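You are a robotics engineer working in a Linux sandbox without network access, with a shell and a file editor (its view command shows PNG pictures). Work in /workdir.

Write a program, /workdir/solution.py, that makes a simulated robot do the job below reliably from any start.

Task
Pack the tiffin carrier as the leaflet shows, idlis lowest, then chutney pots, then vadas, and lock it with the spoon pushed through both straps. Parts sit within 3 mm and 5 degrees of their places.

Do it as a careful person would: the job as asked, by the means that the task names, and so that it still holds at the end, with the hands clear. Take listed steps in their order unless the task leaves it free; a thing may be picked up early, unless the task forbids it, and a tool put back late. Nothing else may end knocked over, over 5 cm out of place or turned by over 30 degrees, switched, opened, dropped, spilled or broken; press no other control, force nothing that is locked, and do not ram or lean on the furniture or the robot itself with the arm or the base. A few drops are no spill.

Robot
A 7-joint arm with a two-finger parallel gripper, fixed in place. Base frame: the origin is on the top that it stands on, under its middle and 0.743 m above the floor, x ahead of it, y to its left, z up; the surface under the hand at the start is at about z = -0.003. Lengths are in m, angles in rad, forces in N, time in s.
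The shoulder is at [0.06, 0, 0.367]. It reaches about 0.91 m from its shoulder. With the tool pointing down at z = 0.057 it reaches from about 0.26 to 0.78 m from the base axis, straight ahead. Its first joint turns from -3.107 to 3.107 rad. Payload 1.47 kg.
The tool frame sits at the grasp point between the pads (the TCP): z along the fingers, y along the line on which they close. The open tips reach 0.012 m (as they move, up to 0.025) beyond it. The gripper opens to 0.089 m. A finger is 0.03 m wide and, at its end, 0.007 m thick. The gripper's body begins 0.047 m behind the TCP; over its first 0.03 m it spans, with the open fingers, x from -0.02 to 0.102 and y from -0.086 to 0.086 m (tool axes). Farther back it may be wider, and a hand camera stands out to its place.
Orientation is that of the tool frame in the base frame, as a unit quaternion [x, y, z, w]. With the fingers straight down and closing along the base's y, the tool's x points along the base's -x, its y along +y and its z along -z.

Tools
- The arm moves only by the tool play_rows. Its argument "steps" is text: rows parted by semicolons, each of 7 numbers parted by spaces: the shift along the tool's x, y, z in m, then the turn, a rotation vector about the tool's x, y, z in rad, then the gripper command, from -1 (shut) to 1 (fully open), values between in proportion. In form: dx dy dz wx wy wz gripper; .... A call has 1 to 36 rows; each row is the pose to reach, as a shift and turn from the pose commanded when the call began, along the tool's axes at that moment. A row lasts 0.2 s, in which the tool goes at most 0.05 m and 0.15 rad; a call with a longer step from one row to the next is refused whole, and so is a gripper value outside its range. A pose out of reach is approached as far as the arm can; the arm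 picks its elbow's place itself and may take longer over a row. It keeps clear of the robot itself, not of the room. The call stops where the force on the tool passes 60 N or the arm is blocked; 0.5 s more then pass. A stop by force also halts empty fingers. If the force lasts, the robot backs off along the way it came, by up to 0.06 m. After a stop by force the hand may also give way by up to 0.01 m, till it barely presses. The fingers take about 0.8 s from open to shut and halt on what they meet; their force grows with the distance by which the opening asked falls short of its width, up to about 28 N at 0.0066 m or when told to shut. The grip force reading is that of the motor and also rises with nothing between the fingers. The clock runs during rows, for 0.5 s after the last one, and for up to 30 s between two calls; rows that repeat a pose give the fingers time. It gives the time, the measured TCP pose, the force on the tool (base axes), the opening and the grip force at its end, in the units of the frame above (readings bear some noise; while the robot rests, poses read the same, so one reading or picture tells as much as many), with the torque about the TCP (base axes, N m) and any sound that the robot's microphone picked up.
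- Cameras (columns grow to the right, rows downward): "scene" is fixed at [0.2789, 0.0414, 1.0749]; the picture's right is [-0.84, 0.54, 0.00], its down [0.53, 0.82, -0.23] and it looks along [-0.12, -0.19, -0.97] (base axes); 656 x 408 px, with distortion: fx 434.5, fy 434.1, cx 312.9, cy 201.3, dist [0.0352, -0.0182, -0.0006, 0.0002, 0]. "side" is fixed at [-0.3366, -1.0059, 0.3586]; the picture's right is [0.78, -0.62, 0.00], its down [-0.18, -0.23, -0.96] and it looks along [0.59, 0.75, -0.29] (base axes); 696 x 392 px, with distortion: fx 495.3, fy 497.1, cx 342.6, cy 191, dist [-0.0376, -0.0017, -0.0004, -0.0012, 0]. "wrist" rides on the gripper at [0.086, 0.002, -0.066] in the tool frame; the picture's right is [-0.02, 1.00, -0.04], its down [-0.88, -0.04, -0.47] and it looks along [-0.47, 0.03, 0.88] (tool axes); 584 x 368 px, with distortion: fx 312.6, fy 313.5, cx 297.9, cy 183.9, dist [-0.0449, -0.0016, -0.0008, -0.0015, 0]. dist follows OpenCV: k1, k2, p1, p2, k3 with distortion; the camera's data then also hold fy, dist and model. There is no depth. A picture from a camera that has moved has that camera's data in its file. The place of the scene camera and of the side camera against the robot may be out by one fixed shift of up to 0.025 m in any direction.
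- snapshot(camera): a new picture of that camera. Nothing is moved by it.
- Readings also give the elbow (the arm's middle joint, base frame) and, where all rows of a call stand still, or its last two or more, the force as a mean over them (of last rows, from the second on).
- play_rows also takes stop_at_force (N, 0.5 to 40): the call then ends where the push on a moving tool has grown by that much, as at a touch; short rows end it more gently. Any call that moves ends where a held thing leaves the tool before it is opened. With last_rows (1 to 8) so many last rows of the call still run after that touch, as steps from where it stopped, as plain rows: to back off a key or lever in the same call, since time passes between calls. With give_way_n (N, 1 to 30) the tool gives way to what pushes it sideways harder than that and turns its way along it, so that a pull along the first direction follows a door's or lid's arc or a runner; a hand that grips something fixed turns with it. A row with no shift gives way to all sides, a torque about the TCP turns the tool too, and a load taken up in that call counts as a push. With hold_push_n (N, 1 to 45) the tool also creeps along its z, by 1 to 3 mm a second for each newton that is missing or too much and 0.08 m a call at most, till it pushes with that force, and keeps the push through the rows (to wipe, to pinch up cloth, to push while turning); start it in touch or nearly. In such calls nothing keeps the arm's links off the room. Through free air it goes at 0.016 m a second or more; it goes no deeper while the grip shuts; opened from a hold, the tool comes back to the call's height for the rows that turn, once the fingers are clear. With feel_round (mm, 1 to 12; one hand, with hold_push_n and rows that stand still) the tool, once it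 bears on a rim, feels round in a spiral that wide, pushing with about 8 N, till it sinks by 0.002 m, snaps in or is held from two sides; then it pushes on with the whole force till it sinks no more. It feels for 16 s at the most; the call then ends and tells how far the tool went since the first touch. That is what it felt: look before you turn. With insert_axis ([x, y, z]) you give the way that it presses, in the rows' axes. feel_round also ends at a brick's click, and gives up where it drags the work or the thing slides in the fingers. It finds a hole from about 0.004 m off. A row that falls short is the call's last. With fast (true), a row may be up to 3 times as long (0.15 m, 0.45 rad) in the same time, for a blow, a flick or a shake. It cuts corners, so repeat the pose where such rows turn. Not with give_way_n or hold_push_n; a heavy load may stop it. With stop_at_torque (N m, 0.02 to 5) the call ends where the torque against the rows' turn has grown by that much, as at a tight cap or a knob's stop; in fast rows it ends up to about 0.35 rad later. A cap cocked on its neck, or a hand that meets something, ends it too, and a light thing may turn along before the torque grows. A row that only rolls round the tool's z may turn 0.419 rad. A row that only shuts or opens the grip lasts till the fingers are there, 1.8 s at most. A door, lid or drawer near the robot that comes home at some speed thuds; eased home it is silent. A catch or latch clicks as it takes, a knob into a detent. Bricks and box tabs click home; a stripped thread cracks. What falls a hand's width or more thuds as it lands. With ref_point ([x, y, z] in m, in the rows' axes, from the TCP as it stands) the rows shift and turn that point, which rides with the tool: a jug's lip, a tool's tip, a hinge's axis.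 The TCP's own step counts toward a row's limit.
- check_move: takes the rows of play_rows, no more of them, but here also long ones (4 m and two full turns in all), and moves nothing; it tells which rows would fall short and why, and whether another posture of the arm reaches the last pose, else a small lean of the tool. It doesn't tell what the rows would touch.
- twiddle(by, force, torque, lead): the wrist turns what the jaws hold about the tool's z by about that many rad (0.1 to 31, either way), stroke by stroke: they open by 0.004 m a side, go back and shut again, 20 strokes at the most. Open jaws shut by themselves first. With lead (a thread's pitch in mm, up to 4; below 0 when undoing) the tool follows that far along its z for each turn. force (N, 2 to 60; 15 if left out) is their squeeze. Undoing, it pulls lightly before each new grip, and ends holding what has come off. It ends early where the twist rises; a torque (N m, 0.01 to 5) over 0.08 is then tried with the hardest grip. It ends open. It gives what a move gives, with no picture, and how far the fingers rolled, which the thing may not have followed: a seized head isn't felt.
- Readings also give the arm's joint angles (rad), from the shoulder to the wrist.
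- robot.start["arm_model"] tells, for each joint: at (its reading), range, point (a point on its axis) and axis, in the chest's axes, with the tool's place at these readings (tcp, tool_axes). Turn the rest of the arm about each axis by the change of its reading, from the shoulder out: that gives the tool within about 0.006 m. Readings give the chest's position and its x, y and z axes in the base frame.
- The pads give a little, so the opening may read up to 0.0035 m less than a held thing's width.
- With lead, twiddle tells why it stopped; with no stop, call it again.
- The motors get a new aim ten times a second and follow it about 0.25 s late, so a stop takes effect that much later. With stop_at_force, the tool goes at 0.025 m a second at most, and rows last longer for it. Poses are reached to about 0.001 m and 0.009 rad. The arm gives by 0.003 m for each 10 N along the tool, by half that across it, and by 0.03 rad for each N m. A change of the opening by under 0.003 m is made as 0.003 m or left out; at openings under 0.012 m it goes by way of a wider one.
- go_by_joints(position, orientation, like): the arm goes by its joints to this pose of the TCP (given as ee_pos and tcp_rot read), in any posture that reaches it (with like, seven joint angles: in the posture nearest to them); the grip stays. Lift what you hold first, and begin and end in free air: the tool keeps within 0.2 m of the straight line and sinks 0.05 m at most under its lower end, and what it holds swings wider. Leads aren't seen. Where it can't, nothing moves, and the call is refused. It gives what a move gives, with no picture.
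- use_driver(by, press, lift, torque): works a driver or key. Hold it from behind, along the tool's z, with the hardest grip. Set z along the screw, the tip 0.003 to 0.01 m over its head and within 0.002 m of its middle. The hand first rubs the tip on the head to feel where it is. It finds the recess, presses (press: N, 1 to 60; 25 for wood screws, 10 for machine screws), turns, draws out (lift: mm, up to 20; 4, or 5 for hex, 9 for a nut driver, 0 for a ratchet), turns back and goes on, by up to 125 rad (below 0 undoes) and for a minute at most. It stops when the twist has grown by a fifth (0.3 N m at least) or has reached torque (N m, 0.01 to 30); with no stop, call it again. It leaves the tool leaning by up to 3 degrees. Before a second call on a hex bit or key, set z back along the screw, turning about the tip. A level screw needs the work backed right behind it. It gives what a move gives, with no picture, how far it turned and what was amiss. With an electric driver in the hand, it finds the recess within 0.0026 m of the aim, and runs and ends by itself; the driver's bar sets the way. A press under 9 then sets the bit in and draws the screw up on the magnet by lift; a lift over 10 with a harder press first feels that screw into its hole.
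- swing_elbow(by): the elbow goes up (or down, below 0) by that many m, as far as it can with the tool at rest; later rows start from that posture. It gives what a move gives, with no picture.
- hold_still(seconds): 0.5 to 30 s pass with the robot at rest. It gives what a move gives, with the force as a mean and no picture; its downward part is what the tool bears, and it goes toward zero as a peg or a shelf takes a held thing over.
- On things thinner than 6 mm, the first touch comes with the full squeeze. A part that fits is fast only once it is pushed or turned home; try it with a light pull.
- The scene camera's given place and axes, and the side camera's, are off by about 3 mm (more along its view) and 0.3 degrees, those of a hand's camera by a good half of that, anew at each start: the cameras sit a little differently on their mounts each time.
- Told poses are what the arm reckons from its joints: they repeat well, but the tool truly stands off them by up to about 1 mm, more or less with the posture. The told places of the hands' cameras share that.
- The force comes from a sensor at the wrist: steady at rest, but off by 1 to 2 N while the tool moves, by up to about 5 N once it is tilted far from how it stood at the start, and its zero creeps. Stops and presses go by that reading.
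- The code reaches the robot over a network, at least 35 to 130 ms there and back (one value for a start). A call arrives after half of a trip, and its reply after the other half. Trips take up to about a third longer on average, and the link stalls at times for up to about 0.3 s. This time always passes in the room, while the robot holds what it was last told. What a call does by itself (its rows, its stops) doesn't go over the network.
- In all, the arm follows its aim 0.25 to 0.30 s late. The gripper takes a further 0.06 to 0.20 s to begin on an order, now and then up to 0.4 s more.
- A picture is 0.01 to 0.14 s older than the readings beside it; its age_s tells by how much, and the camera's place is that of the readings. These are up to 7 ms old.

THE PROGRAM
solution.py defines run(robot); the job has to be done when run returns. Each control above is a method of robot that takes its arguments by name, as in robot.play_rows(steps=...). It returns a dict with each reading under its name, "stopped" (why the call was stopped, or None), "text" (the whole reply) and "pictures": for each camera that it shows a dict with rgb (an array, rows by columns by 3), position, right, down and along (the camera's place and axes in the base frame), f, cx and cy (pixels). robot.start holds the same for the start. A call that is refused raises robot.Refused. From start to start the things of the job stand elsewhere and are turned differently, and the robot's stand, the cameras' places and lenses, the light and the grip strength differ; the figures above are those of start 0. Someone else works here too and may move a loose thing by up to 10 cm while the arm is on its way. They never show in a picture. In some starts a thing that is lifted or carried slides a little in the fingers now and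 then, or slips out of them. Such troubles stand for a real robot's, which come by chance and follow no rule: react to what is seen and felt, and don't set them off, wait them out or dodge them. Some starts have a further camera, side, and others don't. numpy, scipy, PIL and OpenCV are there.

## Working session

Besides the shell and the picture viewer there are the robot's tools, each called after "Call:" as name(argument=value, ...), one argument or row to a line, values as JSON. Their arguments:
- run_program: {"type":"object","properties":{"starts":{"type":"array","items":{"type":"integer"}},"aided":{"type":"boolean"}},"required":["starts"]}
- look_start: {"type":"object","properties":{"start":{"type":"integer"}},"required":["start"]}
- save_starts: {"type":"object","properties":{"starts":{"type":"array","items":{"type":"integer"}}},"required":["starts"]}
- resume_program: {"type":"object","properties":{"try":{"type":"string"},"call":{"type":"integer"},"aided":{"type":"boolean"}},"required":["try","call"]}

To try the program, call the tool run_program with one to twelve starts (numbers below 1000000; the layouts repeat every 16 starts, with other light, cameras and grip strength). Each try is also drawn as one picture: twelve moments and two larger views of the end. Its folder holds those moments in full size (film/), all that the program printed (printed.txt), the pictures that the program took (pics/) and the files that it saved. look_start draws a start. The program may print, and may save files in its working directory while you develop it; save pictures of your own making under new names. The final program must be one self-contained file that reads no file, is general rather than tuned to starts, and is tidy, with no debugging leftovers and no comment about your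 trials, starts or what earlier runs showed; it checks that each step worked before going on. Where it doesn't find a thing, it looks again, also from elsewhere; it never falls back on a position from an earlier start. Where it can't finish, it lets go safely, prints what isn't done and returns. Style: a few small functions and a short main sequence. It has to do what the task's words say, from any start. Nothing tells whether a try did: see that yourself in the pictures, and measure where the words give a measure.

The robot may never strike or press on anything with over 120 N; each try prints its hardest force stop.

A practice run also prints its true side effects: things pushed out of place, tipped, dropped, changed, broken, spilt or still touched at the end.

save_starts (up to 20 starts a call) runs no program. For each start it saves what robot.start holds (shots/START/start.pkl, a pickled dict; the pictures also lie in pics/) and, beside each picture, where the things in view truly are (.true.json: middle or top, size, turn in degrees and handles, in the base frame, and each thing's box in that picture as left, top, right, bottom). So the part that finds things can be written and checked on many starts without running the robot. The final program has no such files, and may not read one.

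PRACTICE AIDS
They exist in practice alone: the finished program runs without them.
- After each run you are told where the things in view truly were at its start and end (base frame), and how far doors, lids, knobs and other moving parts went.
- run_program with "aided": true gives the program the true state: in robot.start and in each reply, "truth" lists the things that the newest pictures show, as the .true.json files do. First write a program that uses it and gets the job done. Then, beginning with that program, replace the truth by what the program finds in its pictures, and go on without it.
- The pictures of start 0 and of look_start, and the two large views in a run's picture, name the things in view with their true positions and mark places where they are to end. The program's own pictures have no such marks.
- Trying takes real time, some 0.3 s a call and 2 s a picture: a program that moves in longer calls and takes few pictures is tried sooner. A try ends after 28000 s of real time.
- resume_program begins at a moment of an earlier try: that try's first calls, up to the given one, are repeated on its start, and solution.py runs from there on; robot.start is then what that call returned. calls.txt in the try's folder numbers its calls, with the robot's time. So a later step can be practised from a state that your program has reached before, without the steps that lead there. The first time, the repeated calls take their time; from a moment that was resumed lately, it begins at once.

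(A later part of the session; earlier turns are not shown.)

```bash
cd /workdir && sed -n 330,580p src/task.py; cat src/dbg.py
```

```text
            droop = bench.local(bench.frame, bench.place(self.carried(), TIP))[2] - STRAP_TOP - 1.5
            log('DROOP %.1f' % droop)  #DBG
            self.amend_hold(np.zeros(3), -droop * UP)
            if abs(droop) < 4:
                break
        for back in (146, DRAWN):
            arm.move(self.aim(place + [back, 0, 24]), 0.005)
        return abs(droop) < 4

    def push_through(self, place):
        """Pushes the spoon in by steps: gives way where its stem bears, and feels round where its tip keeps catching."""
        arm, back, caught, probes = self.arm, DRAWN, np.inf, list(np.diff(PROBES, axis=0))
        arm.move(self.aim(place + [back, 0, 0]), 0.005, stop_at_force=3)
        free = np.array([arm.rest(), arm.torque()])
        for _ in range(90):
            back -= 4
            stopped = arm.move(self.aim(place + [back, 0, 0]), 0.001, stop_at_force=1.3 if back > 130 else 1.9)
            force, torque = ([arm.rest(), arm.torque()] - free) @ self.bench.frame.axes
            log('PUSH', back, np.round(force, 1), np.round(torque, 2), 'STOP' * stopped)  #DBG
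            push = force * [0, 1, 1] + 25 * np.cross(unit(0), torque)
            off = -np.sign(push) * (abs(push) > 1.2)
            if stopped or min(force[0], -torque[1] / SENSOR) > 1:
                again, caught, back = caught - back < 9, back, back + 8
                arm.move(self.aim(place + [back, 0, 0]), 0.002)
                if again and not probes:
                    break
                self.amend_hold(1.2 * off * (abs(force) > 1.2), probes.pop(0) if again else np.zeros(3))
                arm.move(self.aim(place + [back - 1, 0, 0]), 0.0005)
            elif back:
                self.amend_hold(1.2 * off, 0.6 * off * ((back > 130) | (push * UP > 0)))
            else:
                return True
        return False

    def thread(self, place, plan):
        """Pushes the spoon through both straps; where it does not go, draws it back and measures anew."""
        for _ in range(2):
            self.bring(place, plan, 0.075)
            if self.level_spoon(place) and self.push_through(place):
                return self.let_go()
            for height in (0, 75):
                self.arm.move(self.aim(place + [DRAWN, 0, height]), 0.005)
            self.overlook()
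        raise Trouble("the spoon does not go through the straps")

    def let_go(self):
        arm, narrow = self.arm, not self.held or self.carried().kind in FOOD
        self.held, arm.carrying, arm.keep_off = None, False, 0.28
        arm.grip(min(arm.gap + (0.0045 if narrow else 0.012), OPEN))
        arm.rest()
        if narrow and self.last_thing: self.bench.look(); log('FELL', true_of(self.last_thing))  #DBG
        self.rise()

    def rise(self):
        arm = self.arm
        arm.move(shifted(arm.pose, 0.03 * UP), 0.01)
        arm.climb(max(CLEAR_Z, arm.p[2] + 0.03))
        arm.grip(OPEN)

    def inspect(self, things):
        """Looks into the carrier; returns how far each of the things is from its place."""
        bench, views = self.bench, [self.overlook()]
        for thing in things:
            thing.put(thing.p * FLAT + bench.target(thing.kind, self.places[thing]) * UP, turn(thing.yaw))
            if thing.kind == "spoon":
                thing.p = thing.p - 1.5 * MM * UP
                views.append(self.look_down(thing))
            if thing.kind == "idli":
                found = bench.fit_crease(thing, views[0], square(0.012, 0.3 * MM))
            else:
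                found = bench.track(thing, views, square(0.012), 0.5 if thing.kind == "spoon" else 0.7)
            if not found and thing not in bench.packed:
                raise Lost(f"the {thing.kind} is not where it was put")
            result(bench, thing, self.places[thing], thing.p - bench.target(thing.kind, self.places[thing]))  #DBG
        return [thing.p - bench.target(thing.kind, self.places[thing]) for thing in things]

    def touch_top(self, thing):
        """Sets the fingertips lightly on a thing; returns how far above its seen top that is, and the free force."""
        arm, scale = self.arm, self.bench.scale
        gap, turns = 18 * scale * (thing.kind == "idli"), np.arange(0, 360, 10.0)
        pose = self.best_pose(thing, [Grasp(ahead * MM, 0, TOPS[thing.kind] * scale + abs(lean) / 4700, lean, gap, turns)
                                      for lean in (0, -6, 6, -12, 12, 20) for ahead in (0, -5, 5)])
        arm.grip(gap)
        arm.travel(at_height(pose, CLEAR_Z), pose)
        if arm.ease(shifted(pose, 0.012 * UP), 2, 0.005) < 0.003:
            free = arm.rest()[2]
            early = arm.move(shifted(pose, 0.004 * UP), 0.001, stop_at_force=1.5)
            if early or arm.sink(0.011, lambda: arm.rest()[2] - free > 1.1):
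                return arm.p[2] - pose.p[2], free
        raise Trouble(f"the fingers miss the {thing.kind}")

    def nudge(self, thing, by):
        """Slides a thing along by its top."""
        log('NUDGE', thing.kind, np.round(by / MM, 1))  #DBG
        try:
            self.arm.drag(by, self.touch_top(thing)[1])
            thing.p = thing.p + by / 2
        except Trouble as trouble:
            log('NUDGEFAIL', trouble)  #DBG
            self.failed.append(self.tried)
        self.rise()

    def shove(self, thing, by):
        """Takes hold of a seated part again, and moves it along."""
        log('NUDGE shove', thing.kind, np.round(by / MM, 1))  #DBG
        arm, plan = self.arm, self.plan([thing], self.places[thing])
        self.tried = pose = grasp_pose(thing.p, plan.grasp, thing.yaw + plan.pick_turn)
        arm.grip(plan.grasp.width + plan.spare)
        arm.travel(at_height(pose, CLEAR_Z), pose)
        if arm.ease(pose, 2, 0.005) < 0.003:
            arm.grip(0.0)
            arm.move(shifted(pose, by + MM * UP), 0.0007)
        self.let_go()

    def gauge(self):
        """Touches the frame's floor, so that the arm's heights agree with those seen."""
        for _ in range(3):
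            was, high = self.bench.frame.p, np.inf
            with contextlib.suppress(Trouble):
                high, _ = self.touch_top(self.bench.frame)
            self.rise()
            self.overlook()
            log('GAUGE %.1f' % (high / MM), true_of(self.bench.frame))  #DBG
            if abs(high) < 0.005 and span(self.bench.frame.p - was) < 0.02:
                self.arm.offset = -high * UP
                return

    def correct(self, thing):
        """Checks the thing's place, and slides it and the food beside it to where they belong."""
        layer = [other for other in self.bench.packed if other.kind == thing.kind and other.kind in FOOD] + [thing]
        for left in range(2 + 2 * len(layer), -1, -1):
            off, worst = max(zip(self.inspect(layer), layer), key=lambda pair: span(pair[0]))
            if span(off) < NEAR_ENOUGH[thing.kind] * MM or not left:
                break
            (self.shove if left % 2 and thing.kind in ("tin", "lid") else self.nudge)(worst, -off * FLAT)
        if span(off) > 3 * MM:
            print(f"Not done: the {worst.kind} sits {span(off) / MM:.0f} mm from its place")

    def set_down(self):
        """Brings back what is still held, or as near as the arm gets, and clears the hand."""
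        arm = self.arm
        for by in np.arange(0, 0.1, 0.02) if self.held else ():
            easy = (arm.shoulder + 0.45 * unit(arm.bearing(self.origin.p)) - self.origin.p) * FLAT
            goal = shifted(self.origin, by * unit(heading(easy)))
            with contextlib.suppress(Lost, OutOfReach):
                if arm.holding():
                    arm.travel(shifted(goal, 0.05 * UP), goal)
                    arm.move(goal, 0.002, stop_at_force=2)
                break
        self.let_go()

    def slide_out(self, plan, place):
        """Slides food out of the tray's corner, if the fingers lack room there; tells whether it did."""
        thing, was = plan.thing, plan.thing.p
        by = 0.01 * unit(heading(self.bench.tray_near(was)[0] - was))
        thing.p = was + by
        better, thing.p = plan.cost > 8 and self.plan([thing], place).cost < plan.cost - 8, was
        if better:
            self.nudge(thing, by)
            self.bench.track(thing, [self.look_down(thing)], square(0.012), 0.8)
        return span(thing.p - was) > 0.003

    def stem_ways(self, spoon, perch):
        """Ways to take the spoon by its stem to a perch, with a turn over the tray's middle: cost, grasp and poses."""
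        bench, stem = self.bench, self.bench.place(spoon, STEM)
        points = np.vstack([bench.obstacles(bench.place(thing, STEM), spoon) for thing in (spoon, perch)])
        for lean, end, depth in itertools.product((0, -15, 12, 22, 33), (0, 180), (10, 4)):
            height = max(stem[2] - depth * MM, bench.ground(stem)) + abs(lean) / 4700 - spoon.p[2]
            grasp = Grasp(STEM[0] * bench.scale * unit(end)[0], 0, height, lean, 9 * bench.scale, (end,), (10 - depth) / 3)
            a, b = (grasp_pose(thing.p, grasp, thing.yaw + end) for thing in (spoon, perch))
            over = bench.tray_near(stem)[0] + (max(a.p[2], b.p[2]) + 0.02) * UP
            way = [a, *[Pose(over, a.yaw + k * wrap(b.yaw - a.yaw), lean) for k in (0, 0.5, 1)], at_height(b, over[2]), b]
            cost = max(self.cost(pose, hand_boxes(grasp.width + SPARES[1], grasp.width), points, 3 * MM) for pose in way)
            yield 0.7 * cost + grasp.flaw + abs(lean) / 10 + sum(np.diff([self.arm.twist(pose) / 70 for pose in way]) ** 2), grasp, way

    def lay_out(self, plan, place):
        """Lays the spoon across a rim of the tray, if its bowl can be held better there; tells whether it did."""
        arm, bench, spoon, ways = self.arm, self.bench, plan.thing, []
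        for perch in bench.perches(spoon):
            cost, grasp, way = min(self.stem_ways(spoon, perch), key=lambda way: way[0])
            ways.append((cost + self.plan([perch], place).cost, grasp, way, perch))
            log('   perch %.1f %.1f' % (cost, ways[-1][0]), perch, grasp.lean, grasp.turns)  #DBG
        cost, grasp, way, perch = min(ways, key=lambda way: way[0])
        if cost > plan.cost - 3:
            return False
        self.pick(spoon, Plan(cost, spoon, grasp, *grasp.turns, SPARES[1], None, 0))
        if span(arm.p - way[1].p) > 0.15:
            arm.travel(*way[1:])
        for self.tried in way[1:-1]:
            arm.move(self.tried, 0.012)
        arm.move(way[-1], 0.002, stop_at_force=2)
        self.let_go()
        spoon.put(perch.p, perch.axes)
        return True

    def pack(self, kind, place):
        """Brings one thing of this kind to its place; after trouble, finds it again and goes on from there."""
        bench, there = self.bench, False
        self.failed, choice = [], [thing for thing in bench.all(kind) if thing not in bench.packed]
        for _ in range(10):
            plan = self.plan(choice, place)
            thing, self.places[plan.thing] = plan.thing, place
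            self.last_thing = thing; save_state(self)  #DBG
            log('PLAN', thing, 'c%.1f' % plan.cost, np.array(plan.grasp[:5]), np.array(plan[3:]))  #DBG
            try:
                if not there:
                    if kind in FOOD and self.slide_out(plan, place) or kind == "spoon" and self.lay_out(plan, place):
                        continue
                    self.pick(thing, plan)
                    (self.thread if kind == "spoon" else self.put)(place, plan)
                self.correct(thing)
                return bench.packed.append(thing)
            except Trouble as trouble:
                print(f"Starting over with the {kind}: {trouble}")
                log('TROUBLE', trouble)  #DBG
                self.failed += [] if isinstance(trouble, Lost) else [self.tried]
                here = self.arm.p
                self.set_down()
                bench.find_again(thing, here, bench.target(kind, place))
            if kind == "spoon" and thing.p[2] < bench.ground(thing.p) - 9 * MM:
                print("Not done: the spoon has fallen on its face, and is not turned over")
            off = thing.p - bench.target(kind, place)
            there = span(off) < (0.03 if kind in FOOD else 0.008) and abs(off[2]) < 0.006
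            if span(thing.p - bench.frame.p) < 0.07:
                choice = [thing]
        raise Trouble(f"the {kind} does not get into place")


def run(robot):
    packer, todo = Packer(robot), list(steps())
    todo = todo[:LIMIT]  #DBG
    try:
        packer.bench.survey()
        report(packer.bench)  #DBG
        packer.choose_side()
        packer.gauge()
        while todo:
            packer.pack(*todo[0])
            todo.pop(0)
        packer.rise()
    except (Trouble, robot.Refused) as trouble:
        log('GAVEUP', traceback.format_exc())  #DBG
        print(f"Stopped, as {trouble}. Not packed: " + ", ".join(kind for kind, _ in todo))
        with contextlib.suppress(Trouble, robot.Refused):
            packer.set_down()


import pickle, time, traceback
LIMIT = 99
import warnings; warnings.simplefilter("error", RuntimeWarning)
_log = open('log.txt', 'w', buffering=1)
np.set_printoptions(precision=4, suppress=True, linewidth=200)
def log(*a): print(*a, file=_log)
class Spy:
    def __init__(s, r): s.r = r; s.start = r.start; s.Refused = r.Refused; s.n = 0; s.k = 0; s.last = r.start; s.truth = r.start.get('truth'); pickle.dump(dict(r.start), open('start.pkl', 'wb'))
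    def __getattr__(s, name):
        def f(**kw):
            s.k += 1
            try: o = getattr(s.r, name)(**kw)
            except s.Refused as e:
                s.k -= 1; log('   #%d REFUSED' % s.k, name, e); raise
            if o.get('truth'): s.truth = o['truth']
            if name == 'snapshot':
                c = dict(o['pictures'][kw['camera']]); l = s.last
                c.update(ee=l['ee_pos'], rot=l['tcp_rot'], truth=o.get('truth'), q=l['joint angles'], gap=l['finger_gap'], cam=kw['camera'], call=s.k)
                pickle.dump(c, open('s%03d.pkl' % s.n, 'wb')); log('   #%d snap s%03d' % (s.k, s.n)); s.n += 1
            elif 'ee_pos' in o:
                s.last = o; A = Rotation.from_quat(o['tcp_rot']).as_matrix()
                log('   #%d' % s.k, name[:4], kw['steps'].count(';') + 1 if 'steps' in kw else '', *['%s=%s' % (k[:7], v) for k, v in kw.items() if k not in ('steps', 'seconds', 'like', 'position', 'orientation')], 't%.0f' % o['time_s'], np.round(np.array(o['ee_pos']) * 1000, 1),
                    'y%.1f l%.1f r%.1f' % (wrap(heading(A[:, 1]) - 90), np.degrees(np.arctan2(A[2, 0], -A[2, 2])), np.degrees(A[2, 1])), 'F', o.get('mean force', o['force']), 'M', o['moment'], 'g%.1f/%.1f' % (o['finger_gap'] * 1000, o['finger_force']),
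                    *(['q', np.round(o['joint angles'], 1)] if name != 'hold_still' else []), o['stopped'] or '', *[k for k in o if k.startswith(('out of', 'sound', 'hear'))], *[l for l in o['text'].split('\n') if 'thud' in l or 'click' in l])
            else: log('   #%d' % s.k, name, o['text'][:300])
            return o
        return f
_run = run
def run(robot):
    global SPY
    SPY = Spy(robot); t = time.process_time()
    try: _run(SPY)
    except Exception: log(traceback.format_exc()); print(traceback.format_exc()[-200:])
    log('cpu', time.process_time() - t)
Thing.__repr__ = lambda s: '%s%s y%.1f t%.1f s%.2f' % (s.kind, np.round(s.p * 1000, 1), s.yaw, s.tilt, s.score)
def true_of(t):
    c = [(np.array([*q['centre'][:2], q['foot_top_z'][0]]), q) for q in SPY.truth or [] if q['name'].split()[-1] == t.kind]
    if not c: return 'no truth'
    p, q = min(c, key=lambda c: np.linalg.norm(c[0] - t.p))
    return 'ERR %s tilt%s' % (np.round((t.p - p) * 1000, 1), q['tilt']) + (' dyaw%.1f' % wrap(t.yaw - q['yaw'], 180) if t.kind in ('frame', 'handle') else '')
def report(b):
    SPY.truth = SPY.start.get('truth')
    for t in b.things: log('stock', t, true_of(t))
    log('scale', b.scale * 1000, [q['size'][2] / .175 for q in SPY.truth or [] if 'frame' in q['name']], 'table', b.table, 'mount', b.mount * 1000, [[round(r.score, 2) for r in t] for t in b.trays])
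    pickle.dump(dict(things=[vars(t) for t in b.things], trays=[[vars(r) for r in t] for t in b.trays], scale=b.scale, mount=b.mount, table=b.table), open('bench.pkl', 'wb'))
def result(b, t, place, off):
    T = SPY.truth or []; f = [q for q in T if 'frame' in q['name']]; s = ''
    if f and t.kind != 'spoon':
        f = f[0]; yaw = b.frame.yaw + wrap(f['yaw'] - b.frame.yaw, 180); goal = np.array([*f['centre'][:2], f['foot_top_z'][0]]) + turn(yaw) @ place * f['size'][2] / 175
        c = [(np.array([*q['centre'][:2], q['foot_top_z'][0]]) - goal, q['tilt']) for q in T if q['name'].split()[-1] == t.kind]
        if c: d, tilt = min(c, key=lambda c: np.linalg.norm(c[0])); s = 'TRUE %s %.1f tilt%s' % (np.round(d * 1000, 1), np.linalg.norm(d) * 1000, tilt)
    log('AGAIN' if t in b.packed else 'RESULT', t.kind, 'seen', np.round(off * 1000, 1), '%.1f' % (np.linalg.norm(off) * 1000), s)
def save_state(k):
    b = k.bench; log('STATE', SPY.k)
    pickle.dump(dict(things=[vars(t) for t in b.things], trays=[[vars(r) for r in t] for t in b.trays], scale=b.scale, mount=b.mount, table=b.table, packed=[b.things.index(t) for t in b.packed], hold=k.hold, grasp=k.grasp and tuple(k.grasp), offset=k.arm.offset, gains=b.gains, held=k.held and b.things.index(k.held), places={b.things.index(t): p for t, p in k.places.items()}, model=SPY.start.get('arm_model')), open('state%d.pkl' % SPY.k, 'wb'))
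def load_state(robot, path):
    d = pickle.load(open('/workdir/runs/' + path, 'rb')); robot.start.setdefault('arm_model', d['model']); k = Packer(robot); b = k.bench
    def th(q): t = Thing('x', UP); vars(t).update(q); return t
    b.things = [th(q) for q in d['things']]; b.trays = [[th(q) for q in t] for t in d['trays']]; b.scale, b.mount, b.table = d['scale'], d['mount'], d['table']
    for i in d['packed']: b.load(b.things[i]) if hasattr(b, 'load') else b.packed.append(b.things[i])
    k.hold = d['hold']; k.grasp = d.get('grasp') and Grasp(*d['grasp']); k.arm.offset = d.get('offset', np.zeros(3)); b.gains = d.get('gains'); k.held = d['held'] and b.things[d['held']]; k.arm.opening = 0 if k.held else OPEN; k.places = {b.things[i]: p for i, p in d['places'].items()}; k.last_thing = None
    return k
```

```bash
cd /workdir && cat src/bench.py src/shapes.py
```

```text
COUNTS = {"pot": 3, "vada": 3, "tin": 3, "frame": 1, "lid": 1, "handle": 1, "spoon": 1, "idli": 4}
TRAY_FLOOR = 4 * MM
PLATE = np.vstack([box(-147, 147, 180, z, 40, 50)[:, :3] + [0, 39, 0] for z in (50, 65, 85, 100)]) * MM
STAND = np.vstack([PLATE] + [ring(80, z, 24, x=60)[:, :3] * MM for z in range(100, 450, 25)])


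def off_plate(points):
    return points - np.clip(points, PLATE.min(0), PLATE.max(0))


class Bench(Eyes):
    """Where everything on the table is."""

    def __init__(self, arm):
        super().__init__(arm)
        self.table, self.trays, self.carrier = 0.0, [], Thing("frame", UP)
        self.packed = self.carrier.parts

    @property
    def frame(self):
        return self.all("frame")[0]

    def middle(self, *kinds):
        return np.mean([thing.p for thing in self.all(*kinds)], 0) * FLAT + self.table * UP

    def tray_near(self, p):
        """The middle and the rims of the nearest tray."""
        middles = [sum(rim.axes[:, 0] * (rim.axes[:, 0] @ rim.p) for rim in rims) / 2 for rims in self.trays]
        return min(zip(middles, self.trays), key=lambda tray: span(tray[0] - p))

    def perches(self, spoon):
        """The spoon as it would lie across each rim of its tray, with the bowl free outside."""
        middle, rims = self.tray_near(spoon.p)
        perches = [Thing("spoon", self.place(rim, [30, self.local(rim, middle)[1], 2.5])) for rim in rims]
        for perch, rim in zip(perches, rims):
            perch.axes = rim.axes @ Rotation.from_euler("y", -3, degrees=True).as_matrix()
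        return perches

    def missing(self):
        return [kind for kind, count in COUNTS.items() if len(self.all(kind)) < count]

    def add(self, kinds, views, centre, radius):
        """Adds what is missing of these kinds and shows in the views."""
        for kind in kinds:
            if kind in self.missing():
                self.things += self.find(kind, views, centre + 2 * MM * UP, radius, COUNTS[kind] - len(self.all(kind)))

    def guess_sizes(self, views, centre):
        """A first guess at the scale and at the table's height, by the likeliest round things."""
        things = [thing for kind in ("pot", "vada", "tin") for thing in self.search(kind, views, centre + TRAY_FLOOR * UP, 0.55, keep=3)]
        things, scores = things + self.search("base", views, centre, 0.55, keep=3), {}
        for self.scale, z in itertools.product(np.arange(0.92, 1.09, 0.02) * MM, np.arange(-16, 17, 2) * MM):
            scores[self.scale, z] = sum(self.match(thing, views, square(0.018, 1.5 * MM, (z,))).max() for thing in things)
        self.scale, self.table = max(scores, key=scores.get)

    def calibrate(self, views):
        for _ in range(2):
            self.fit(self.all(*COUNTS), views, (5, 5, 0, 2), calibrate=True)
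        if self.all("pot", "tin"):
            self.table = np.median([thing.p[2] for thing in self.all("pot", "tin")]) - TRAY_FLOOR

    def survey(self):
        """Looks from above where the scene camera points, then above the trays, then round about."""
        camera = self.arm.robot.start["pictures"]["scene"]
        aim = camera["position"] - np.multiply(camera["along"], camera["position"][2] / camera["along"][2])
        self.arm.grip(OPEN)
        views = self.look_round(aim)
        self.find_mount(views)
        self.guess_sizes(views, aim)
        spots = []
        for kinds in (("pot", "vada"), ("tin", "frame")):
            self.add(kinds, views, aim + self.table * UP, 0.55)
            spots.append(self.middle(kinds[0]) if self.all(kinds[0]) else 2 * aim - np.mean([aim] + spots, 0))
            views += self.look_round(spots[-1])
            self.calibrate(views)
        self.take_stock(views, aim + self.table * UP)
        for spot in spots + [aim]:
            if self.missing():
                views += self.look_round(spot - 0.12 * unit(self.arm.bearing(aim)))
                self.take_stock(views, aim + self.table * UP)
        if self.missing():
            raise Trouble("not found: " + ", ".join(self.missing()))

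    def take_stock(self, views, centre):
        self.things = []
        self.add(("pot", "vada", "tin", "frame"), views, centre, 0.55)
        self.calibrate(views)
        if self.all("frame") and self.all("pot") and self.all("tin"):
            food, tins = self.middle("pot", "vada"), self.middle("tin")
            self.things += self.search("leaflet", views, self.middle("frame"), 0.3, 0.01, np.arange(0, 360, 3.0))
            self.add(("spoon",), views, food + 2 * MM * UP, 0.28)
            self.add(COUNTS, views, centre, 0.55)
            self.calibrate(views)
            self.trays = [self.find_tray(views, p) for p in (food, tins)]
            for thing in self.things:
                self.settle(thing)

    def obstacles(self, near, skip):
        """Points on all that the hand could touch near a place."""
        gone = self.all("spoon") if skip.kind == "spoon" else [skip]
        others = [thing for thing in self.things if thing not in gone or thing.kind == "frame"]
        points = [STAND] + [self.place(thing, SHAPES[thing.kind].body) for thing in others]
        for rims in self.trays:
            along = np.vstack([self.place(rim, line((x, -250, 13), (x, 250, 13), 100)[:, :3]) for rim in rims for x in (4, -1, -7)])
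            points.append(along[np.all([self.local(rim, along)[:, 0] < 1 for rim in rims], 0)])
        if skip.kind == "spoon":
            points.append([p + (self.ground(p) - 2 * MM) * UP for p in near * FLAT + square(0.03, 0.006)])
        points = np.vstack(points)
        return points[span(points - near) < 0.07 + 3 * np.maximum(points[:, 2] - near[2], 0) + 0.06 * (skip.kind == "tin")]

    def ground(self, p):
        """Height of the tray's floor or of the table under a point."""
        on_tray = any(all(self.local(rim, p)[0] < 0 for rim in rims) for rims in self.trays)
        return self.table + TRAY_FLOOR * on_tray

    def settle(self, thing):
        """Takes the known height of the ground for a thing that stands on it."""
        if -7 < (thing.p[2] - self.ground(thing.p)) / MM < (7 if thing.kind == "spoon" else 3) and thing.tilt < 1.5:
            thing.p = thing.p * FLAT + self.ground(thing.p) * UP

    def track(self, thing, views, shifts, least, spins=(0,), hinge=None):
        """Follows a thing that should be about where it was, or turned round a hinge; tells whether it is."""
        p, axes, scores = thing.p, thing.axes, []
        was = self.match(thing, views[-1:])[0]  #DBG
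        pivot, axis = hinge or (p, UP)
        turns = Rotation.from_rotvec(np.outer(spins, axis), degrees=True).as_matrix()
        for by, change in zip(spins, turns):
            thing.put(pivot + change @ (p - pivot), change @ axes)
            scores.append(self.match(thing, views, shifts) - 0.08 * ramp(span(shifts), 0, 0.007) - min(abs(by), 4) / 100)
        spin, shift = divmod(np.argmax(scores), len(shifts))
        thing.put(pivot + turns[spin] @ (p - pivot) + shifts[shift], turns[spin] @ axes)
        self.fit([thing], views, (3, 3 * shifts[:, 2].any(), 3 * bool(hinge), 0 if thing.kind in ROUND else 2))
        thing.score = self.match(thing, views[-1:])[0]
        found = thing.score > least * TELLS[thing.kind][3]
        log('track' if found else 'LOST', thing, 'by', np.round((thing.p - p) / MM, 1), true_of(thing), 'was%.2f' % was, '+%d' % len(thing.parts))  #DBG
        if not found:
            thing.put(p, axes)
        return found

    def carrier_shows(self, view):
        """Whether the frame, with all that is in it, plainly stands where it stood."""
        log('shows %.2f' % self.match(self.carrier, [view], square(MM, MM / 2)).max(), true_of(self.frame))  #DBG
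        return self.match(self.carrier, [view], square(MM, MM / 2)).max() > 0.19

    def track_carrier(self, views, spin=20):
        """Follows the frame with all that is in it; while it is open, also the frame and the top tin by themselves."""
        self.carrier.p, self.carrier.axes = self.frame.p, self.frame.axes
        found = self.track(self.carrier, views, square(0.012), 0.6, spins=range(-spin, spin + 1, 2))
        if found and self.all("lid")[0] not in self.packed:
            self.track(self.frame, views, square(0.002, MM / 2), 0.65, spins=np.arange(-2, 2.1, 0.5))
            for tin in self.top_tin():
                self.track(tin, views, square(0.003), 1.0)
        return found

    def top_tin(self):
        return [thing for thing in self.packed if thing.kind == "tin"][-1:]

    def find_carrier(self):
        """Looks round for the frame with all that is in it."""
        views, carrier, shifts = self.look_round(self.frame.p), self.carrier, square(0.12, 0.003)
        carrier.put(carrier.p + shifts[self.match(carrier, views, shifts).argmax()], carrier.axes)
        self.track_carrier(views, 88)
        log('find_carrier', carrier, true_of(carrier))  #DBG

    def target(self, kind, place):
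        """Where a thing's foot is to end; food goes half of the way with its tin."""
        play = sum((tin.p - self.frame.p) * FLAT for tin in self.top_tin() if kind in FOOD)
        return self.place(self.frame, place) + play / 2

    def find_packed(self, kind, views, goal):
        """A thing of this kind that lies in the carrier at the goal's height and is not yet known, as a list."""
        if kind == "idli":
            idli = Thing(kind, self.frame.p * FLAT + goal * UP)
            return [idli] * any(self.fit_crease(idli, view, square(0.04)) for view in views)
        if kind == "lid" and any(self.match(vada, views)[0] > 0.3 for vada in self.all("vada")):
            return []
        return self.find(kind, views, goal, 0.045)

    def find_again(self, thing, hand, goal):
        """Looks round above where a thing was, where the hand was and where it belongs, till it is found."""
        self.things.remove(thing)
        for ease, spot in itertools.product((1, 0.85), (thing.p, hand, goal, self.tray_near(hand)[0])):
            views = self.look_round(spot)
            found = self.find_packed(thing.kind, views, goal) if span(spot - goal) < 0.12 else []
            for height in (2, -4, -10) if thing.kind == "spoon" else (2,):
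                found += self.find(thing.kind, views, spot * FLAT + (self.table + height * MM) * UP, 0.22, 1, ease)
            for spoon in found if thing.kind == "spoon" else ():
                self.track(spoon, views, square(0.002, MM, np.arange(-4, 5, 2) * MM), 0, range(-8, 9), (spoon.p, spoon.axes[:, 1]))
            log('find_again', found)  #DBG
            if found:
                best = max(found, key=lambda other: self.match(other, views)[0])
                thing.put(best.p, best.axes)
                self.settle(thing)
                return self.things.append(thing)
        raise Lost(f"the {thing.kind} is not to be found")


# Shapes are in nominal millimetres from the middle of a thing's foot; the true scale is measured.
# An edge is a set of rows: point, direction, the half widths of its rounding, and the side it is seen from.
BOTH, NEAR, FAR = 0, 1, -1
BINS = 12
RED, BROWN, PALE, DARK, LIGHT, GREEN, HOLE, PRINT = range(BINS, BINS + 8)
Shape = namedtuple("Shape", "edges patches body")


def ring(r, z, n=48, side=BOTH, rounding=(0, 0), x=0, squash=1.0):
    out, along = unit(np.arange(n) * 360 / n), unit(np.arange(n) * 360 / n + 90) * [1, squash, 1]
    return np.c_[r * out * [1, squash, 1] + [x, 0, z], along / span(along)[:, None], np.tile([*rounding, side], (n, 1))]


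def line(a, b, n, side=BOTH, rounding=(0, 0)):
    way = np.subtract(b, a)
    return np.c_[a + (np.arange(n)[:, None] + 0.5) / n * way,
                 np.tile([*way / np.linalg.norm(way), *rounding, side], (n, 1))]


def box(x0, x1, y, z, nx, ny, side=BOTH):
    corners = [(x0, -y, z), (x1, -y, z), (x1, y, z), (x0, y, z), (x0, -y, z)]
    return np.vstack([line(a, b, n, side) for a, b, n in zip(corners, corners[1:], (nx, ny, nx, ny))])


def twice(*edges):
    """The edges and their copies half a turn round."""
    edges = np.vstack(edges)
    return np.vstack([edges, edges * [-1, -1, 1, -1, -1, 1, 1, 1, 1]])


def open_fingers(grow):
    """Their outline as the hand's camera sees it, in the tool's axes."""
    tip, far, side = 11.7 + 1.5 * grow, -15.3 - 1.5 * grow, 51.9 + grow
    one = np.vstack([line((-10, 44.8, tip), (10, 44.8, tip), 10), line((far, 44.8, 5), (far, 44.8, -17), 8),
                     line((15.3, side, 6), (15.3, side, -3), 8), line((14.1, 47, tip), (14.1, 50, tip), 6)])
    return np.vstack([one, one * [1, -1, 1, 1, -1, 1, 1, 1, 1]])


def shape(edges, patches=(), body=()):
    patches = [np.c_[edge[:, :3], np.full(len(edge), colour)] for colour, edge in patches]
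    return Shape(np.vstack(edges), np.vstack([np.zeros((0, 4)), *patches]), np.vstack(body or edges)[:, :3])


BASE = np.vstack([ring(67.3, 3.5), ring(61.2, 8.5, 32), ring(58, 4.5, 32, FAR)])
BOWL = ring(24, 14, 40, squash=17 / 24)
GRIP = twice(line((-34, 0, 42), (34, 0, 42), 12, rounding=(7, 7)), line((36, -5, 44), (36, 5, 44), 3))
FOOD = ("idli", "vada", "pot")
ROUND = {"tin": (60, 46), "lid": (62, 9), "idli": (21, 17), "vada": (23, 16), "pot": (23, 30)}
SHAPES = {
    "tin": shape([ring(62.1, 45, rounding=(0.2, 1)), ring(59.4, 45.7, 24), ring(59.2, 6.6, 32, FAR), ring(61.5, 6.7, 32, NEAR)],
                 body=[ring(r, z, 100) for r in (58.5, 62) for z in (46, 34, 22)]),
    "lid": shape([ring(62.1, 6.7, 64, rounding=(0.2, 1.1)), ring(15, 27, 24)], body=[ring(62, 9, 100), ring(14, 28, 24)]),
    "base": shape([BASE], [(GREEN, ring(73, 0, 12))]),
    "frame": shape([BASE, twice(*[line((x, y, 20), (x, y, 169), 10) for x in (64.5, 67.5) for y in (-11, 11)],
                                *[line((x, -5, z), (x, 5, z), 4) for x in (64.5, 67.5) for z in (157, 175)])],
                   body=[twice(*[line((x, y, 0), (x, y, 178), 30) for x in (64.5, 67.5) for y in (-11, 0, 11)]),
                         ring(67, 4, 80), ring(61, 10, 80)]),
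    "idli": shape([ring(14.4, 10, 32, rounding=(6.7, 7.5))], [(PALE, ring(11, 18, 10))],
                  [ring(21, 10, 36), ring(20.5, 13.3, 36), ring(18, 16.5, 24), ring(10, 19.5, 12)]),
    "vada": shape([ring(14, 10, 32, rounding=(10, 10))], [(BROWN, ring(15, 19, 12)), (HOLE, ring(1, 14, 6))],
                  [ring(24, 10, 36), ring(22.5, 15, 36), ring(16, 20, 24)]),
    "pot": shape([ring(22.5, 26.2, 32, rounding=(0.2, 3.7))], [(RED, ring(15, 30, 12)), (RED, ring(2, 30, 6))],
                 [ring(23, z, 36) for z in (30, 20, 10)] + [ring(12, 30, 16)]),
    "handle": shape([box(-74, 74, 16.25, 3, 14, 5), twice(box(63.2, 68.8, 12.3, 4, 1, 4)), GRIP],
                    [(DARK, line((-33, 0, 42), (33, 0, 42), 15))],
                    [box(-74, 74, 16, 4, 30, 8), box(-42, 42, 7, 47, 20, 3), box(-52, 52, 9, 25, 20, 4)]),
    "spoon": shape([BOWL, line((-180, -4.5, 13), (-25, -4.5, 13), 24),
                    line((-25, 4.5, 13), (-180, 4.5, 13), 24)],
                   body=[BOWL, box(-189, -23, 4.5, 15, 40, 2)]),
    "bowl": shape([BOWL]),
    "grip": shape([GRIP], [(DARK, line((-33, 0, 42), (33, 0, 42), 16))]),
    "fingers": shape([open_fingers(0)], [(DARK, open_fingers(-0.8)), (LIGHT, open_fingers(0.8))]),
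    "rim": shape([line((x, -100, 12), (x, 100, 12), 20) for x in (0, -4)],
                 [(GREEN, line((12, -100, 0), (12, 100, 0), 10)), (PALE, line((-8, -100, 6), (-8, 100, 6), 10))]),
    "leaflet": shape([line((0, -200, 2), (0, 200, 2), 20)],
                     [(GREEN, line((-12, -215, 0), (-12, 215, 0), 20))] +
                     [(GREEN, line((0, y, 0), (40, y, 0), 10)) for y in (-240, 240)] +
                     [(PRINT, line((z / 2, -215, z), (z / 2, 215, z), 20)) for z in (8, 60, 120)],
                     [line((z / 2 - 5, -240, z), (z / 2 - 5, 240, z), 30) for z in range(0, 300, 15)] +
                     [line((120, -600, z), (120, 600, z), 40) for z in range(0, 600, 30)]),
}
ANY = np.zeros(1)
TELLS = {  # the part to look for, its turns, the turns of the whole, the least score
    "pot": ("pot", ANY, ANY, 0.45), "vada": ("vada", ANY, ANY, 0.48), "idli": ("idli", ANY, ANY, 0.52),
    "tin": ("tin", ANY, ANY, 0.22), "lid": ("lid", ANY, ANY, 0.27),
    "frame": ("base", ANY, np.arange(0, 180, 2.0), 0.3),
    "handle": ("grip", np.arange(0, 180, 10.0), np.arange(0, 180, 2.0), 0.3),
    "spoon": ("bowl", np.arange(0, 180, 20.0), np.arange(0, 360, 1.5), 0.33)}


class Thing:
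    def __init__(self, kind, p, yaw=0.0, score=0.0):
        self.kind, self.p, self.axes, self.score = kind, np.array(p, float), turn(yaw), score
        self.parts = []

    def put(self, p, axes):
        """Sets its place, and takes its parts along."""
        change = Rotation.from_matrix(axes @ self.axes.T).as_matrix()
        for part in self.parts:
            part.put(p + change @ (part.p - self.p), change @ part.axes)
        self.p, self.axes = p, axes

    @property
    def yaw(self):
        return heading(self.axes[:, 0])

    @property
    def tilt(self):
        return np.degrees(np.arccos(min(self.axes[2, 2], 1)))
```

```bash
cd /workdir && cat src/vision.py
```

```text
def ramp(value, low, high):
    return np.clip((value - low) / (high - low), 0, 1)


def sample(image, pixels):
    pixels = pixels.astype(np.float32)
    return cv2.remap(image, pixels[..., 0], pixels[..., 1], cv2.INTER_LINEAR, borderMode=cv2.BORDER_REPLICATE)


def balance(rgb):
    """Gains that undo the light's colour cast, from a picture that mostly shows the green table."""
    red, green, _ = cv2.split(cv2.blur(np.float32(rgb) + 10, (5, 5)))
    return np.clip(0.79 / np.percentile(red / green, 22), 0.75, 1.2), 1, 1


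class View:
    """A picture without its distortion, with maps of its edges by direction and of its colours."""

    def __init__(self, picture, arm, mount, gains):
        self.lens = np.array([[picture["f"], 0, picture["cx"]],
                              [0, picture.get("fy", picture["f"]), picture["cy"]], [0, 0, 1]])
        height, width = picture["rgb"].shape[:2]
        dist = np.array(picture.get("dist", np.zeros(5)), float)
        maps = cv2.initUndistortRectifyMap(self.lens, dist, None, self.lens, (width, height), cv2.CV_32FC1)
        rgb = cv2.remap(np.asarray(picture["rgb"], np.uint8), *maps, cv2.INTER_CUBIC, borderMode=cv2.BORDER_REPLICATE)
        self.rgb = cv2.GaussianBlur(rgb.astype(np.float32), (0, 0), 0.7)
        self.tone = np.sqrt(self.rgb + 10)
        u, _, v = np.linalg.svd([picture["right"], picture["down"], picture["along"]])
        self.told = np.array(picture["position"]), u @ v
        self.tcp, self.tool = arm.p, arm.axes
        self.remount(mount)
        self.clear = np.pad(np.ones((height - 6, width - 6), np.uint8), 3)
        self.mask_hand(arm)
        self.maps = (np.concatenate([self.edge_maps(), self.colour_maps(gains)]) * 100).astype(np.int8)

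    def remount(self, mount):
        """Corrects the told place and axes by a shift and a turn along the tool's axes."""
        self.p = self.told[0] + self.tool @ mount[:3]
        self.matrix = self.lens @ Rotation.from_rotvec(self.tool @ mount[3:]).apply(self.told[1])

    def project(self, points):
        q = (points - self.p) @ self.matrix.T
        return q[..., :2] / np.maximum(q[..., 2:], MM)

    def mask_hand(self, arm):
        for low, high in list(zip(*hand_boxes(arm.gap, arm.gap)))[:7]:
            corners = np.array(list(itertools.product(*zip(np.maximum(low, [-1, arm.gap / 2, -1]) - MM, high + MM))))
            for mirror in ([1, 1, 1], [1, -1, 1]):
                hull = cv2.convexHull(self.project(arm.p + corners * mirror @ self.tool.T).astype(np.int32))
                cv2.fillConvexPoly(self.clear, hull, 0)

    def edge_maps(self):
        gx, gy = (cv2.Scharr(self.tone, cv2.CV_32F, i, 1 - i, scale=1 / 32) for i in (1, 0))
        a, b = (gx * gx - gy * gy).sum(2), (2 * gx * gy).sum(2)
        size = np.sqrt(np.hypot(a, b))
        ridge = size / np.hypot(cv2.dilate(size, np.ones((3, 3))), 2.5 * np.median(size) + 0.01)
        normal = np.arctan2(b, a) / 2
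        fits = [np.sin(normal - np.float32(k * np.pi / BINS)) ** 2 for k in range(BINS)]
        return [ridge ** 2 * ((fit * fit) ** 2 - 0.27) / 0.73 for fit in fits]

    def colour_maps(self, gains):
        r, g, b = cv2.split((self.rgb + 10) * np.float32(gains))
        top, warm = np.maximum(np.maximum(r, g), b), (r - g) / (r + g)
        vivid = 1 - np.minimum(np.minimum(r, g), b) / top
        light = top / np.median(top)
        pale = ramp(vivid, 0.5, 0.35) * ramp(warm, -0.09, -0.04) * ramp(light, 0.5, 1.2)
        return [ramp(warm, 0.22, 0.36),
                ramp(warm, 0.08, 0.15) * ramp(warm, 0.48, 0.33) * ramp((g - b) / r, 0.03, 0.15),
                pale,
                ramp(light, 0.85, 0.6) * ramp(vivid, 0.4, 0.25),
                ramp(light, 0.55, 0.75),
                ramp(warm, -0.03, -0.07),
                ramp(r / cv2.dilate(r, np.ones((15, 15))), 0.85, 0.6) * ramp(warm, -0.15, 0),
                ramp(cv2.erode(r, np.ones((25, 25))) / r, 0.9, 0.7) * pale]

    def cells(self, x, y):
        """Flat indices of pixels; those outside fall on the masked border."""
        height, width = self.clear.shape
        return np.clip(y + 0.5, 0, height - 1).astype(np.int32) * width + np.clip(x + 0.5, 0, width - 1).astype(np.int32)

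    def shows(self, p, margin=0.0):
        x, y, z = self.matrix @ (p - self.p)
        height, width = self.clear.shape
        pad = 1.5 * margin * self.lens[0, 0]
        return z > 0.02 and -pad < x < width * z + pad and -pad < y < height * z + pad

    def misfit(self, points, way, reach):
        """For outline points: how many pixels off the nearest edge lies, pixels per metre of shift, and a weight."""
        normal, pixels = way[:, ::-1] * [-1, 1], self.project(points)
        steps = np.arange(-reach - 1, reach + 1.01, 0.25)
        across = pixels[:, None] + steps[:, None] * normal[:, None]
        profile = sum(sample(self.tone, across + k * way[:, None]) for k in (-1.5, 0, 1.5)) / 3
        slope = cv2.GaussianBlur(np.linalg.norm(profile[:, 4:] - profile[:, :-4], axis=2), (5, 1), 1.2)
        before, mid, after, steps = slope[:, 1:-3], slope[:, 2:-2], slope[:, 3:-1], steps[4:-4]
        peaks = mid * (mid >= before) * (mid > after)
        best = np.argmax(np.sqrt(peaks) * np.exp(-0.7 * (steps / reach) ** 2), 1)
        strength = peaks[np.arange(len(best)), best]
        rates = np.stack([((self.project(points + d) - pixels) * normal).sum(1) for d in np.eye(3) * 1e-5], 1) / 1e-5
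        return steps[best], rates, ramp(strength, 0.08, 0.4) * self.clear.take(self.cells(*pixels.T))


def robust_step(jacobian, errors, weights, offset, spread):
    """The change that best explains pixel errors, for unknowns that are offset from a guess of known spread."""
    step = np.zeros(len(spread))
    for width in (2.0, 1.0, 0.7, 0.5):
        weighted = jacobian.T * weights / (1 + ((errors - jacobian @ step) / width) ** 2)
        step = np.linalg.solve(weighted @ jacobian + np.diag(spread ** -2.0), weighted @ errors - offset / spread ** 2)
    return step


def square(half, step=MM, heights=(0,)):
    ticks = np.arange(-round(half / step), round(half / step) + 1) * step
    return np.array(list(itertools.product(ticks, ticks, heights)))


class Eyes:
    """Finds things by laying their shapes over the hand camera's pictures."""

    def __init__(self, arm):
        self.arm, self.scale, self.mount, self.gains, self.things = arm, MM, np.zeros(6), None, []

    def all(self, *kinds):
        return [thing for thing in self.things if thing.kind in kinds]

    def look(self):
        self.arm.rest()
        picture = self.arm.robot.snapshot(camera="wrist")["pictures"]["wrist"]
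        self.gains = self.gains or balance(picture["rgb"])
        return View(picture, self.arm, self.mount, self.gains)

    def look_round(self, p):
        """Three pictures from high above a point."""
        views = []
        for side, back, lean in ((80, 0.06, 0), (180, 0.0, 20), (280, 0.06, 0)):
            yaw = self.arm.bearing(p) + side
            with contextlib.suppress(Trouble):
                self.arm.travel(self.arm.gate(Pose(p - back * unit(yaw), yaw, lean)))
                views.append(self.look())
        return views

    def place(self, thing, points):
        return thing.p + np.asarray(points) * (MM if thing.kind in ("leaflet", "fingers") else self.scale) @ thing.axes.T

    def local(self, thing, points):
        return (points - thing.p) @ thing.axes / self.scale

    def hidden(self, points, thing, view):
        """Which of a thing's points lie behind other round things or behind the handle."""
        hidden = np.zeros(len(points), bool)
        for other in self.all("handle", *ROUND):
            if other is thing or span(other.p - thing.p) > 0.25:
                continue
            q, eye = self.local(other, points), self.local(other, view.p)
            radius, height = ROUND.get(other.kind, (0, 42))
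            for z in (6, height / 2, height):
                crossing = q + (eye - q) * (z - q[:, 2:]) / (eye[2] - q[:, 2:])
                if other.kind == "handle":
                    behind = np.all(abs(crossing[:, :2]) < (50, 9), 1)
                else:
                    behind = (span(crossing) < radius) != ((span(q) < radius) & (q[:, 2] > 3))
                hidden |= behind & (q[:, 2] < z)
        return hidden

    def outline(self, thing, view):
        """The points of a thing's edges that face the camera, and their directions in the picture."""
        if thing.parts:
            return map(np.vstack, zip(*[self.outline(part, view) for part in thing.parts if part.kind not in FOOD]))
        edges = SHAPES[thing.kind].edges
        points, along, up = self.place(thing, edges[:, :3]), edges[:, 3:6] @ thing.axes.T, thing.axes[:, 2]
        out = np.cross(along, up)
        facing, above = ((view.p - points) * out).sum(1), (view.p - points) @ up
        a, b = edges[:, 6:8].T * self.scale
        graze = np.arctan2(-b * facing, a * above)
        points = points + (a * np.cos(graze))[:, None] * out + (b * np.sin(graze))[:, None] * up
        shown = (edges[:, 8] == BOTH) | (edges[:, 8] * facing > 0.08 * above)
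        if thing in self.things:
            shown &= ~self.hidden(points, thing, view)
        points, along = points[shown], along[shown]
        way = view.project(points + along * MM / 10) - view.project(points)
        return points, way / (span(way)[:, None] + 1e-12)

    def match(self, thing, views, shifts=np.zeros((1, 3))):
        """How well the pictures show the thing at each shift, from 0 to about 1."""
        edges, patches, _ = SHAPES[thing.kind]
        found, seen = np.zeros((2, len(shifts)))
        for view in views:
            points, way = self.outline(thing, view)
            layers = np.r_[np.round(heading(way) / 180 * BINS) % BINS, patches[:, 3]].astype(np.int32)
            points = np.vstack([points, self.place(thing, patches[:, :3])])
            x, y, z = map(np.add.outer, np.float32(view.matrix @ shifts.T), np.float32(view.matrix @ (points - view.p).T))
            z = np.maximum(z, 1e-6)
            cells = view.cells(x / z, y / z)
            clear = view.clear.take(cells) | (thing.kind == "fingers")
            found += (view.maps.take(cells + layers * view.clear.size) * clear).sum(1) / 100
            seen += clear.sum(1)
        return found / (seen + 0.15 * (len(edges) + len(patches)))

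    def fit(self, things, views, spread, reaches=(3, 2, 1.5), calibrate=False):
        """Fits things to the edges, and with calibrate the camera's mount and the scale, too.

        The spread tells how far they may shift (mm, level and up) and turn (degrees, tilt and yaw)."""
        own = np.repeat(np.r_[np.multiply(spread[:2], MM), np.radians(spread[2:])], [2, 1, 2, 1])
        spread = np.r_[np.repeat([0.3 * MM, 0.02 * MM, 0.004, 0.05], [2, 1, 3, 1]) * calibrate, np.tile(own, len(things))] + 1e-8
        offset = np.zeros(len(spread))
        for reach in reaches:
            rows = [np.zeros((0, len(spread) + 2))]
            for (k, thing), view in itertools.product(enumerate(things), views):
                points, way = self.outline(thing, view)
                if view.clear.take(view.cells(*view.project(points).T)).any():
                    errors, rates, weights = view.misfit(points, way, reach)
                    rows.append(np.c_[-rates @ view.tool, np.cross(rates, points - view.p) @ view.tool,
                                      ((points - thing.p) * rates).sum(1),
                                      np.kron(np.eye(len(things))[k], np.c_[rates, np.cross(points - thing.p, rates)]),
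                                      errors, weights])
            rows = np.vstack(rows)
            step = robust_step(rows[:, :-2], rows[:, -2], rows[:, -1], offset, spread)
            offset += step
            for thing, own in zip(things, step[7:].reshape(-1, 6)):
                thing.put(thing.p + own[:3], Rotation.from_rotvec(own[3:]).as_matrix() @ thing.axes)
            if calibrate:
                self.mount, self.scale = self.mount + step[:6], self.scale * (1 + step[6])
                for view in views:
                    view.remount(self.mount)
        for thing in things:
            thing.score = self.match(thing, views)[0]

    def fit_crease(self, thing, view, shifts):
        """Centres a pale thing on pale ground by the dark crease round it; tells whether there is one."""
        for other in self.all(thing.kind):
            shifts = shifts[(span(thing.p + shifts - other.p) > 0.02) | (other is thing)]
        (points, way), tone = self.outline(thing, view), view.tone.sum(2)
        pixels, normal = view.project(points + shifts[:, None]), way[:, ::-1] * [-1, 1]
        tones = np.array([sample(tone, pixels + k * normal) for k in np.linspace(-3.75, 3.75, 6)])
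        share = ramp((tones[0] + tones[5]) / (tones[2] + tones[3]), 1, 1.01).mean(1)
        bends = np.diff(tones[1:5], 2, axis=0)
        best = np.argmax(share * np.sqrt(np.hypot(np.maximum(bends.mean(0), 0), 0.7 * (bends[1] - bends[0]))).sum(1))
        found = share[best] > 0.88
        thing.p = thing.p + found * shifts[best]
        log('crease %.2f' % share[best], thing, true_of(thing))  #DBG
        return found

    def search(self, kind, views, centre, radius, step=0.003, yaws=(0.0,), keep=1, apart=0.03):
        """The likeliest places, well apart, for a thing of this kind within a radius of the centre."""
        shifts, found = square(min(radius, 15 * step), step), []
        for tile in centre + square(radius, 31 * step):
            showing = [view for view in views if view.shows(tile, 25 * step)]
            for yaw in yaws if showing and span(tile - centre) < radius + 15 * step else ():
                scores = self.match(Thing(kind, tile, yaw), showing, shifts)
                for _ in range(min(keep, 3)):
                    best = scores.argmax()
                    found.append(Thing(kind, tile + shifts[best], yaw, scores[best]))
                    scores = scores * (span(shifts - shifts[best]) > apart)
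        return best_apart(found, keep, apart)

    def covers(self, thing, p):
        """Whether a known thing takes up this place."""
        q = self.local(thing, p)
        if thing.kind in ROUND:
            return span(q) < ROUND[thing.kind][0] + 8 and -8 < q[2] < (4 if thing.kind == "tin" else 12)
        return q[0] > 0 and abs(q[1]) < 300 if thing.kind == "leaflet" else thing.kind == "spoon" and span(q) < 25

    def find(self, kind, views, centre, radius, count=1, ease=1.0):
        """Up to so many things of a kind that are not yet known: first by a telling part, then by the whole shape."""
        part, coarse, fine, least = TELLS[kind]
        found, (keep, apart) = [], (60, 0.012) if kind == "spoon" else (count + 24, 0.03)
        for guess in self.search(part, views, centre, radius, yaws=coarse, keep=keep, apart=apart):
            if not any(self.covers(other, guess.p) for other in self.things):
                found += self.search(kind, views, guess.p, 0.004, 0.002, fine)
        for thing in found:
            self.fit([thing], views, (5, 3, 0, 5))
            thing.score = min(thing.score, 1.5 * self.match(Thing(part, thing.p, thing.yaw), views)[0])
        least *= min(ease, 1.12 - len(views) / 75)  # chance matches fade with more views
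        return best_apart([thing for thing in found if thing.score > least], count, 0.03)

    def find_mount(self, views):
        """Measures where the camera sits by the outline of the open fingers."""
        shifts = np.array(list(itertools.product(np.arange(-7, 7.1, 0.5) * MM, repeat=3)))
        scores, fingers = 0, Thing("fingers", UP)
        for view in views:
            fingers.p, fingers.axes = view.tcp, view.tool
            scores = scores + self.match(fingers, [view], shifts @ view.tool.T)
        self.mount[:3] -= shifts[np.argsort(scores)[-8:]].mean(0)
        for view in views:
            view.remount(self.mount)

    def find_tray(self, views, centre):
        """The four rims of the tray round a point."""
        trays, steps = [], np.arange(0.04, 0.26, 0.001)[:, None]
        for yaws in np.arange(90)[:, None] + [0.0, 90, 180, 270]:
            scores = [self.match(Thing("rim", centre, yaw), views, steps * unit(yaw)) for yaw in yaws]
            trays.append([Thing("rim", centre + steps[s.argmax()] * unit(yaw), yaw, s.max()) for s, yaw in zip(scores, yaws)])
        return max(trays, key=lambda rims: sum(rim.score for rim in rims))


def best_apart(things, keep, apart):
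    kept = []
    for thing in sorted(things, key=lambda t: -t.score):
        if len(kept) < keep and all(span(thing.p - other.p) > apart for other in kept):
            kept.append(thing)
    return kept
```

```bash
cd /workdir && ./mk task.py dbg.py && cp -r src src_053 && wc solution.py && cat rs fin sp | head -60
```

```text
 1590 10621 85240 solution.py
#!/usr/bin/env python3
import sys,glob,re
for d in sorted(glob.glob(f'/workdir/runs/{sys.argv[1]}*'),key=lambda s:int(s.split('start')[1])):
    out=[]
    for l in open(d+'/log.txt'):
        g=re.match(r'RESULT (\w+) seen \[.*?\] (\S+)(?: TRUE \[.*?\] (\S+))?',l)
        if g: out.append(g[1][0]+g[2]+('/'+g[3] if g[3] else ''))
        if l.startswith('TROUBLE'): out.append('!')
        if l.startswith('SLID'): out.append('~')
        if l.startswith('NUDGE'): out.append('>')
    print(d.split('start')[1]+':',' '.join(out))
#!/usr/bin/env python3
# fin RUN: true errors of all parts at the last aided picture
import sys,glob,pickle,numpy as np,re
L=(("idli",33,(45,135,225,315)),("pot",31,(30,150,270)),("vada",31,(30,150,270)))
u=lambda a:np.array([np.cos(np.radians(a)),np.sin(np.radians(a)),0])
for d in sorted(glob.glob(f'/workdir/runs/{sys.argv[1]}*'),key=lambda s:int(s.split('start')[1])):
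    T=None
    for f in sorted(glob.glob(d+'/s[0-9]*.pkl'))[::-1]:
        T=pickle.load(open(f,'rb'))['truth']
        if T and any('frame' in q['name'] for q in T): break
    if not T: continue
    F=[q for q in T if 'frame' in q['name']][0]; s=F['size'][2]/175; o=np.array([*F['centre'][:2],F['foot_top_z'][0]]); best=None
    for y in (F['yaw'],F['yaw']+180):
        P=[]
        for i,(k,r,A) in enumerate(L): P+=[('tin',np.array([0,0,4+40*i]))]+[(k,r*u(a+y)+[0,0,10+40*i]) for a in A]
        P+=[('lid',np.array([0,0,124])),('handle',np.array([0,0,152]))]; R=[]
        for k,p in P:
            c=[(np.linalg.norm(np.array(q['centre'])-[0,0,q['size'][2]/2]-o-p*s)*1000,q['tilt']) for q in T if q['name'].endswith(k)]
            R.append((k[0],*min(c,default=(99,0))))
        if not best or sum(r[1] for r in R)<sum(r[1] for r in best): best=R
    print(d.split('start')[1]+':',*['%s%.1f%s'%(k,e,'t%d'%t if t>1 else '') if e<60 else k+'-' for k,e,t in best])
#!/usr/bin/env python3
import sys,glob,re
for d in sorted(glob.glob(f'/workdir/runs/{sys.argv[1]}*'),key=lambda s:int(s.split('start')[1])):
    out=[];on=False
    for l in open(d+'/log.txt') if glob.glob(d+'/log.txt') else []:
        if l.startswith('PLAN spoon'): on=True; out.append('P'+re.search(r' c(\S+)',l)[1])
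        if not on: continue
        if l.startswith('DROOP'): out.append('d'+l.split()[1])
        if l.startswith('PUSH'):
            v=[float(x) for x in re.findall(r'-?\d+\.?\d*',l)]; b=int(v[0]); y=v[2]-25*v[6]; z=v[3]+25*v[5]
            if min(v[1],-v[5]/.14)>=1 or "STOP" in l: out.append('X%d(%.1f)'%(b,v[1]))
            elif max(abs(y),abs(z))>1.1: out.append(str(b)+('y%+.0f'%y)*(abs(y)>1.1)+('z%+.0f'%z)*(abs(z)>1.1))
        g=re.match(r'RESULT (\w+) seen \[(.*?)\]',l)
        if g: out.append('['+' '.join(g[2].split()[:2])+']')
        if l.startswith('TROUBLE'): out.append('!')
        if l.startswith('SLID'): out.append('~')
        if l.startswith('LOST'): out.append('?')
    print(d.split('start')[1]+':',' '.join(out))
```

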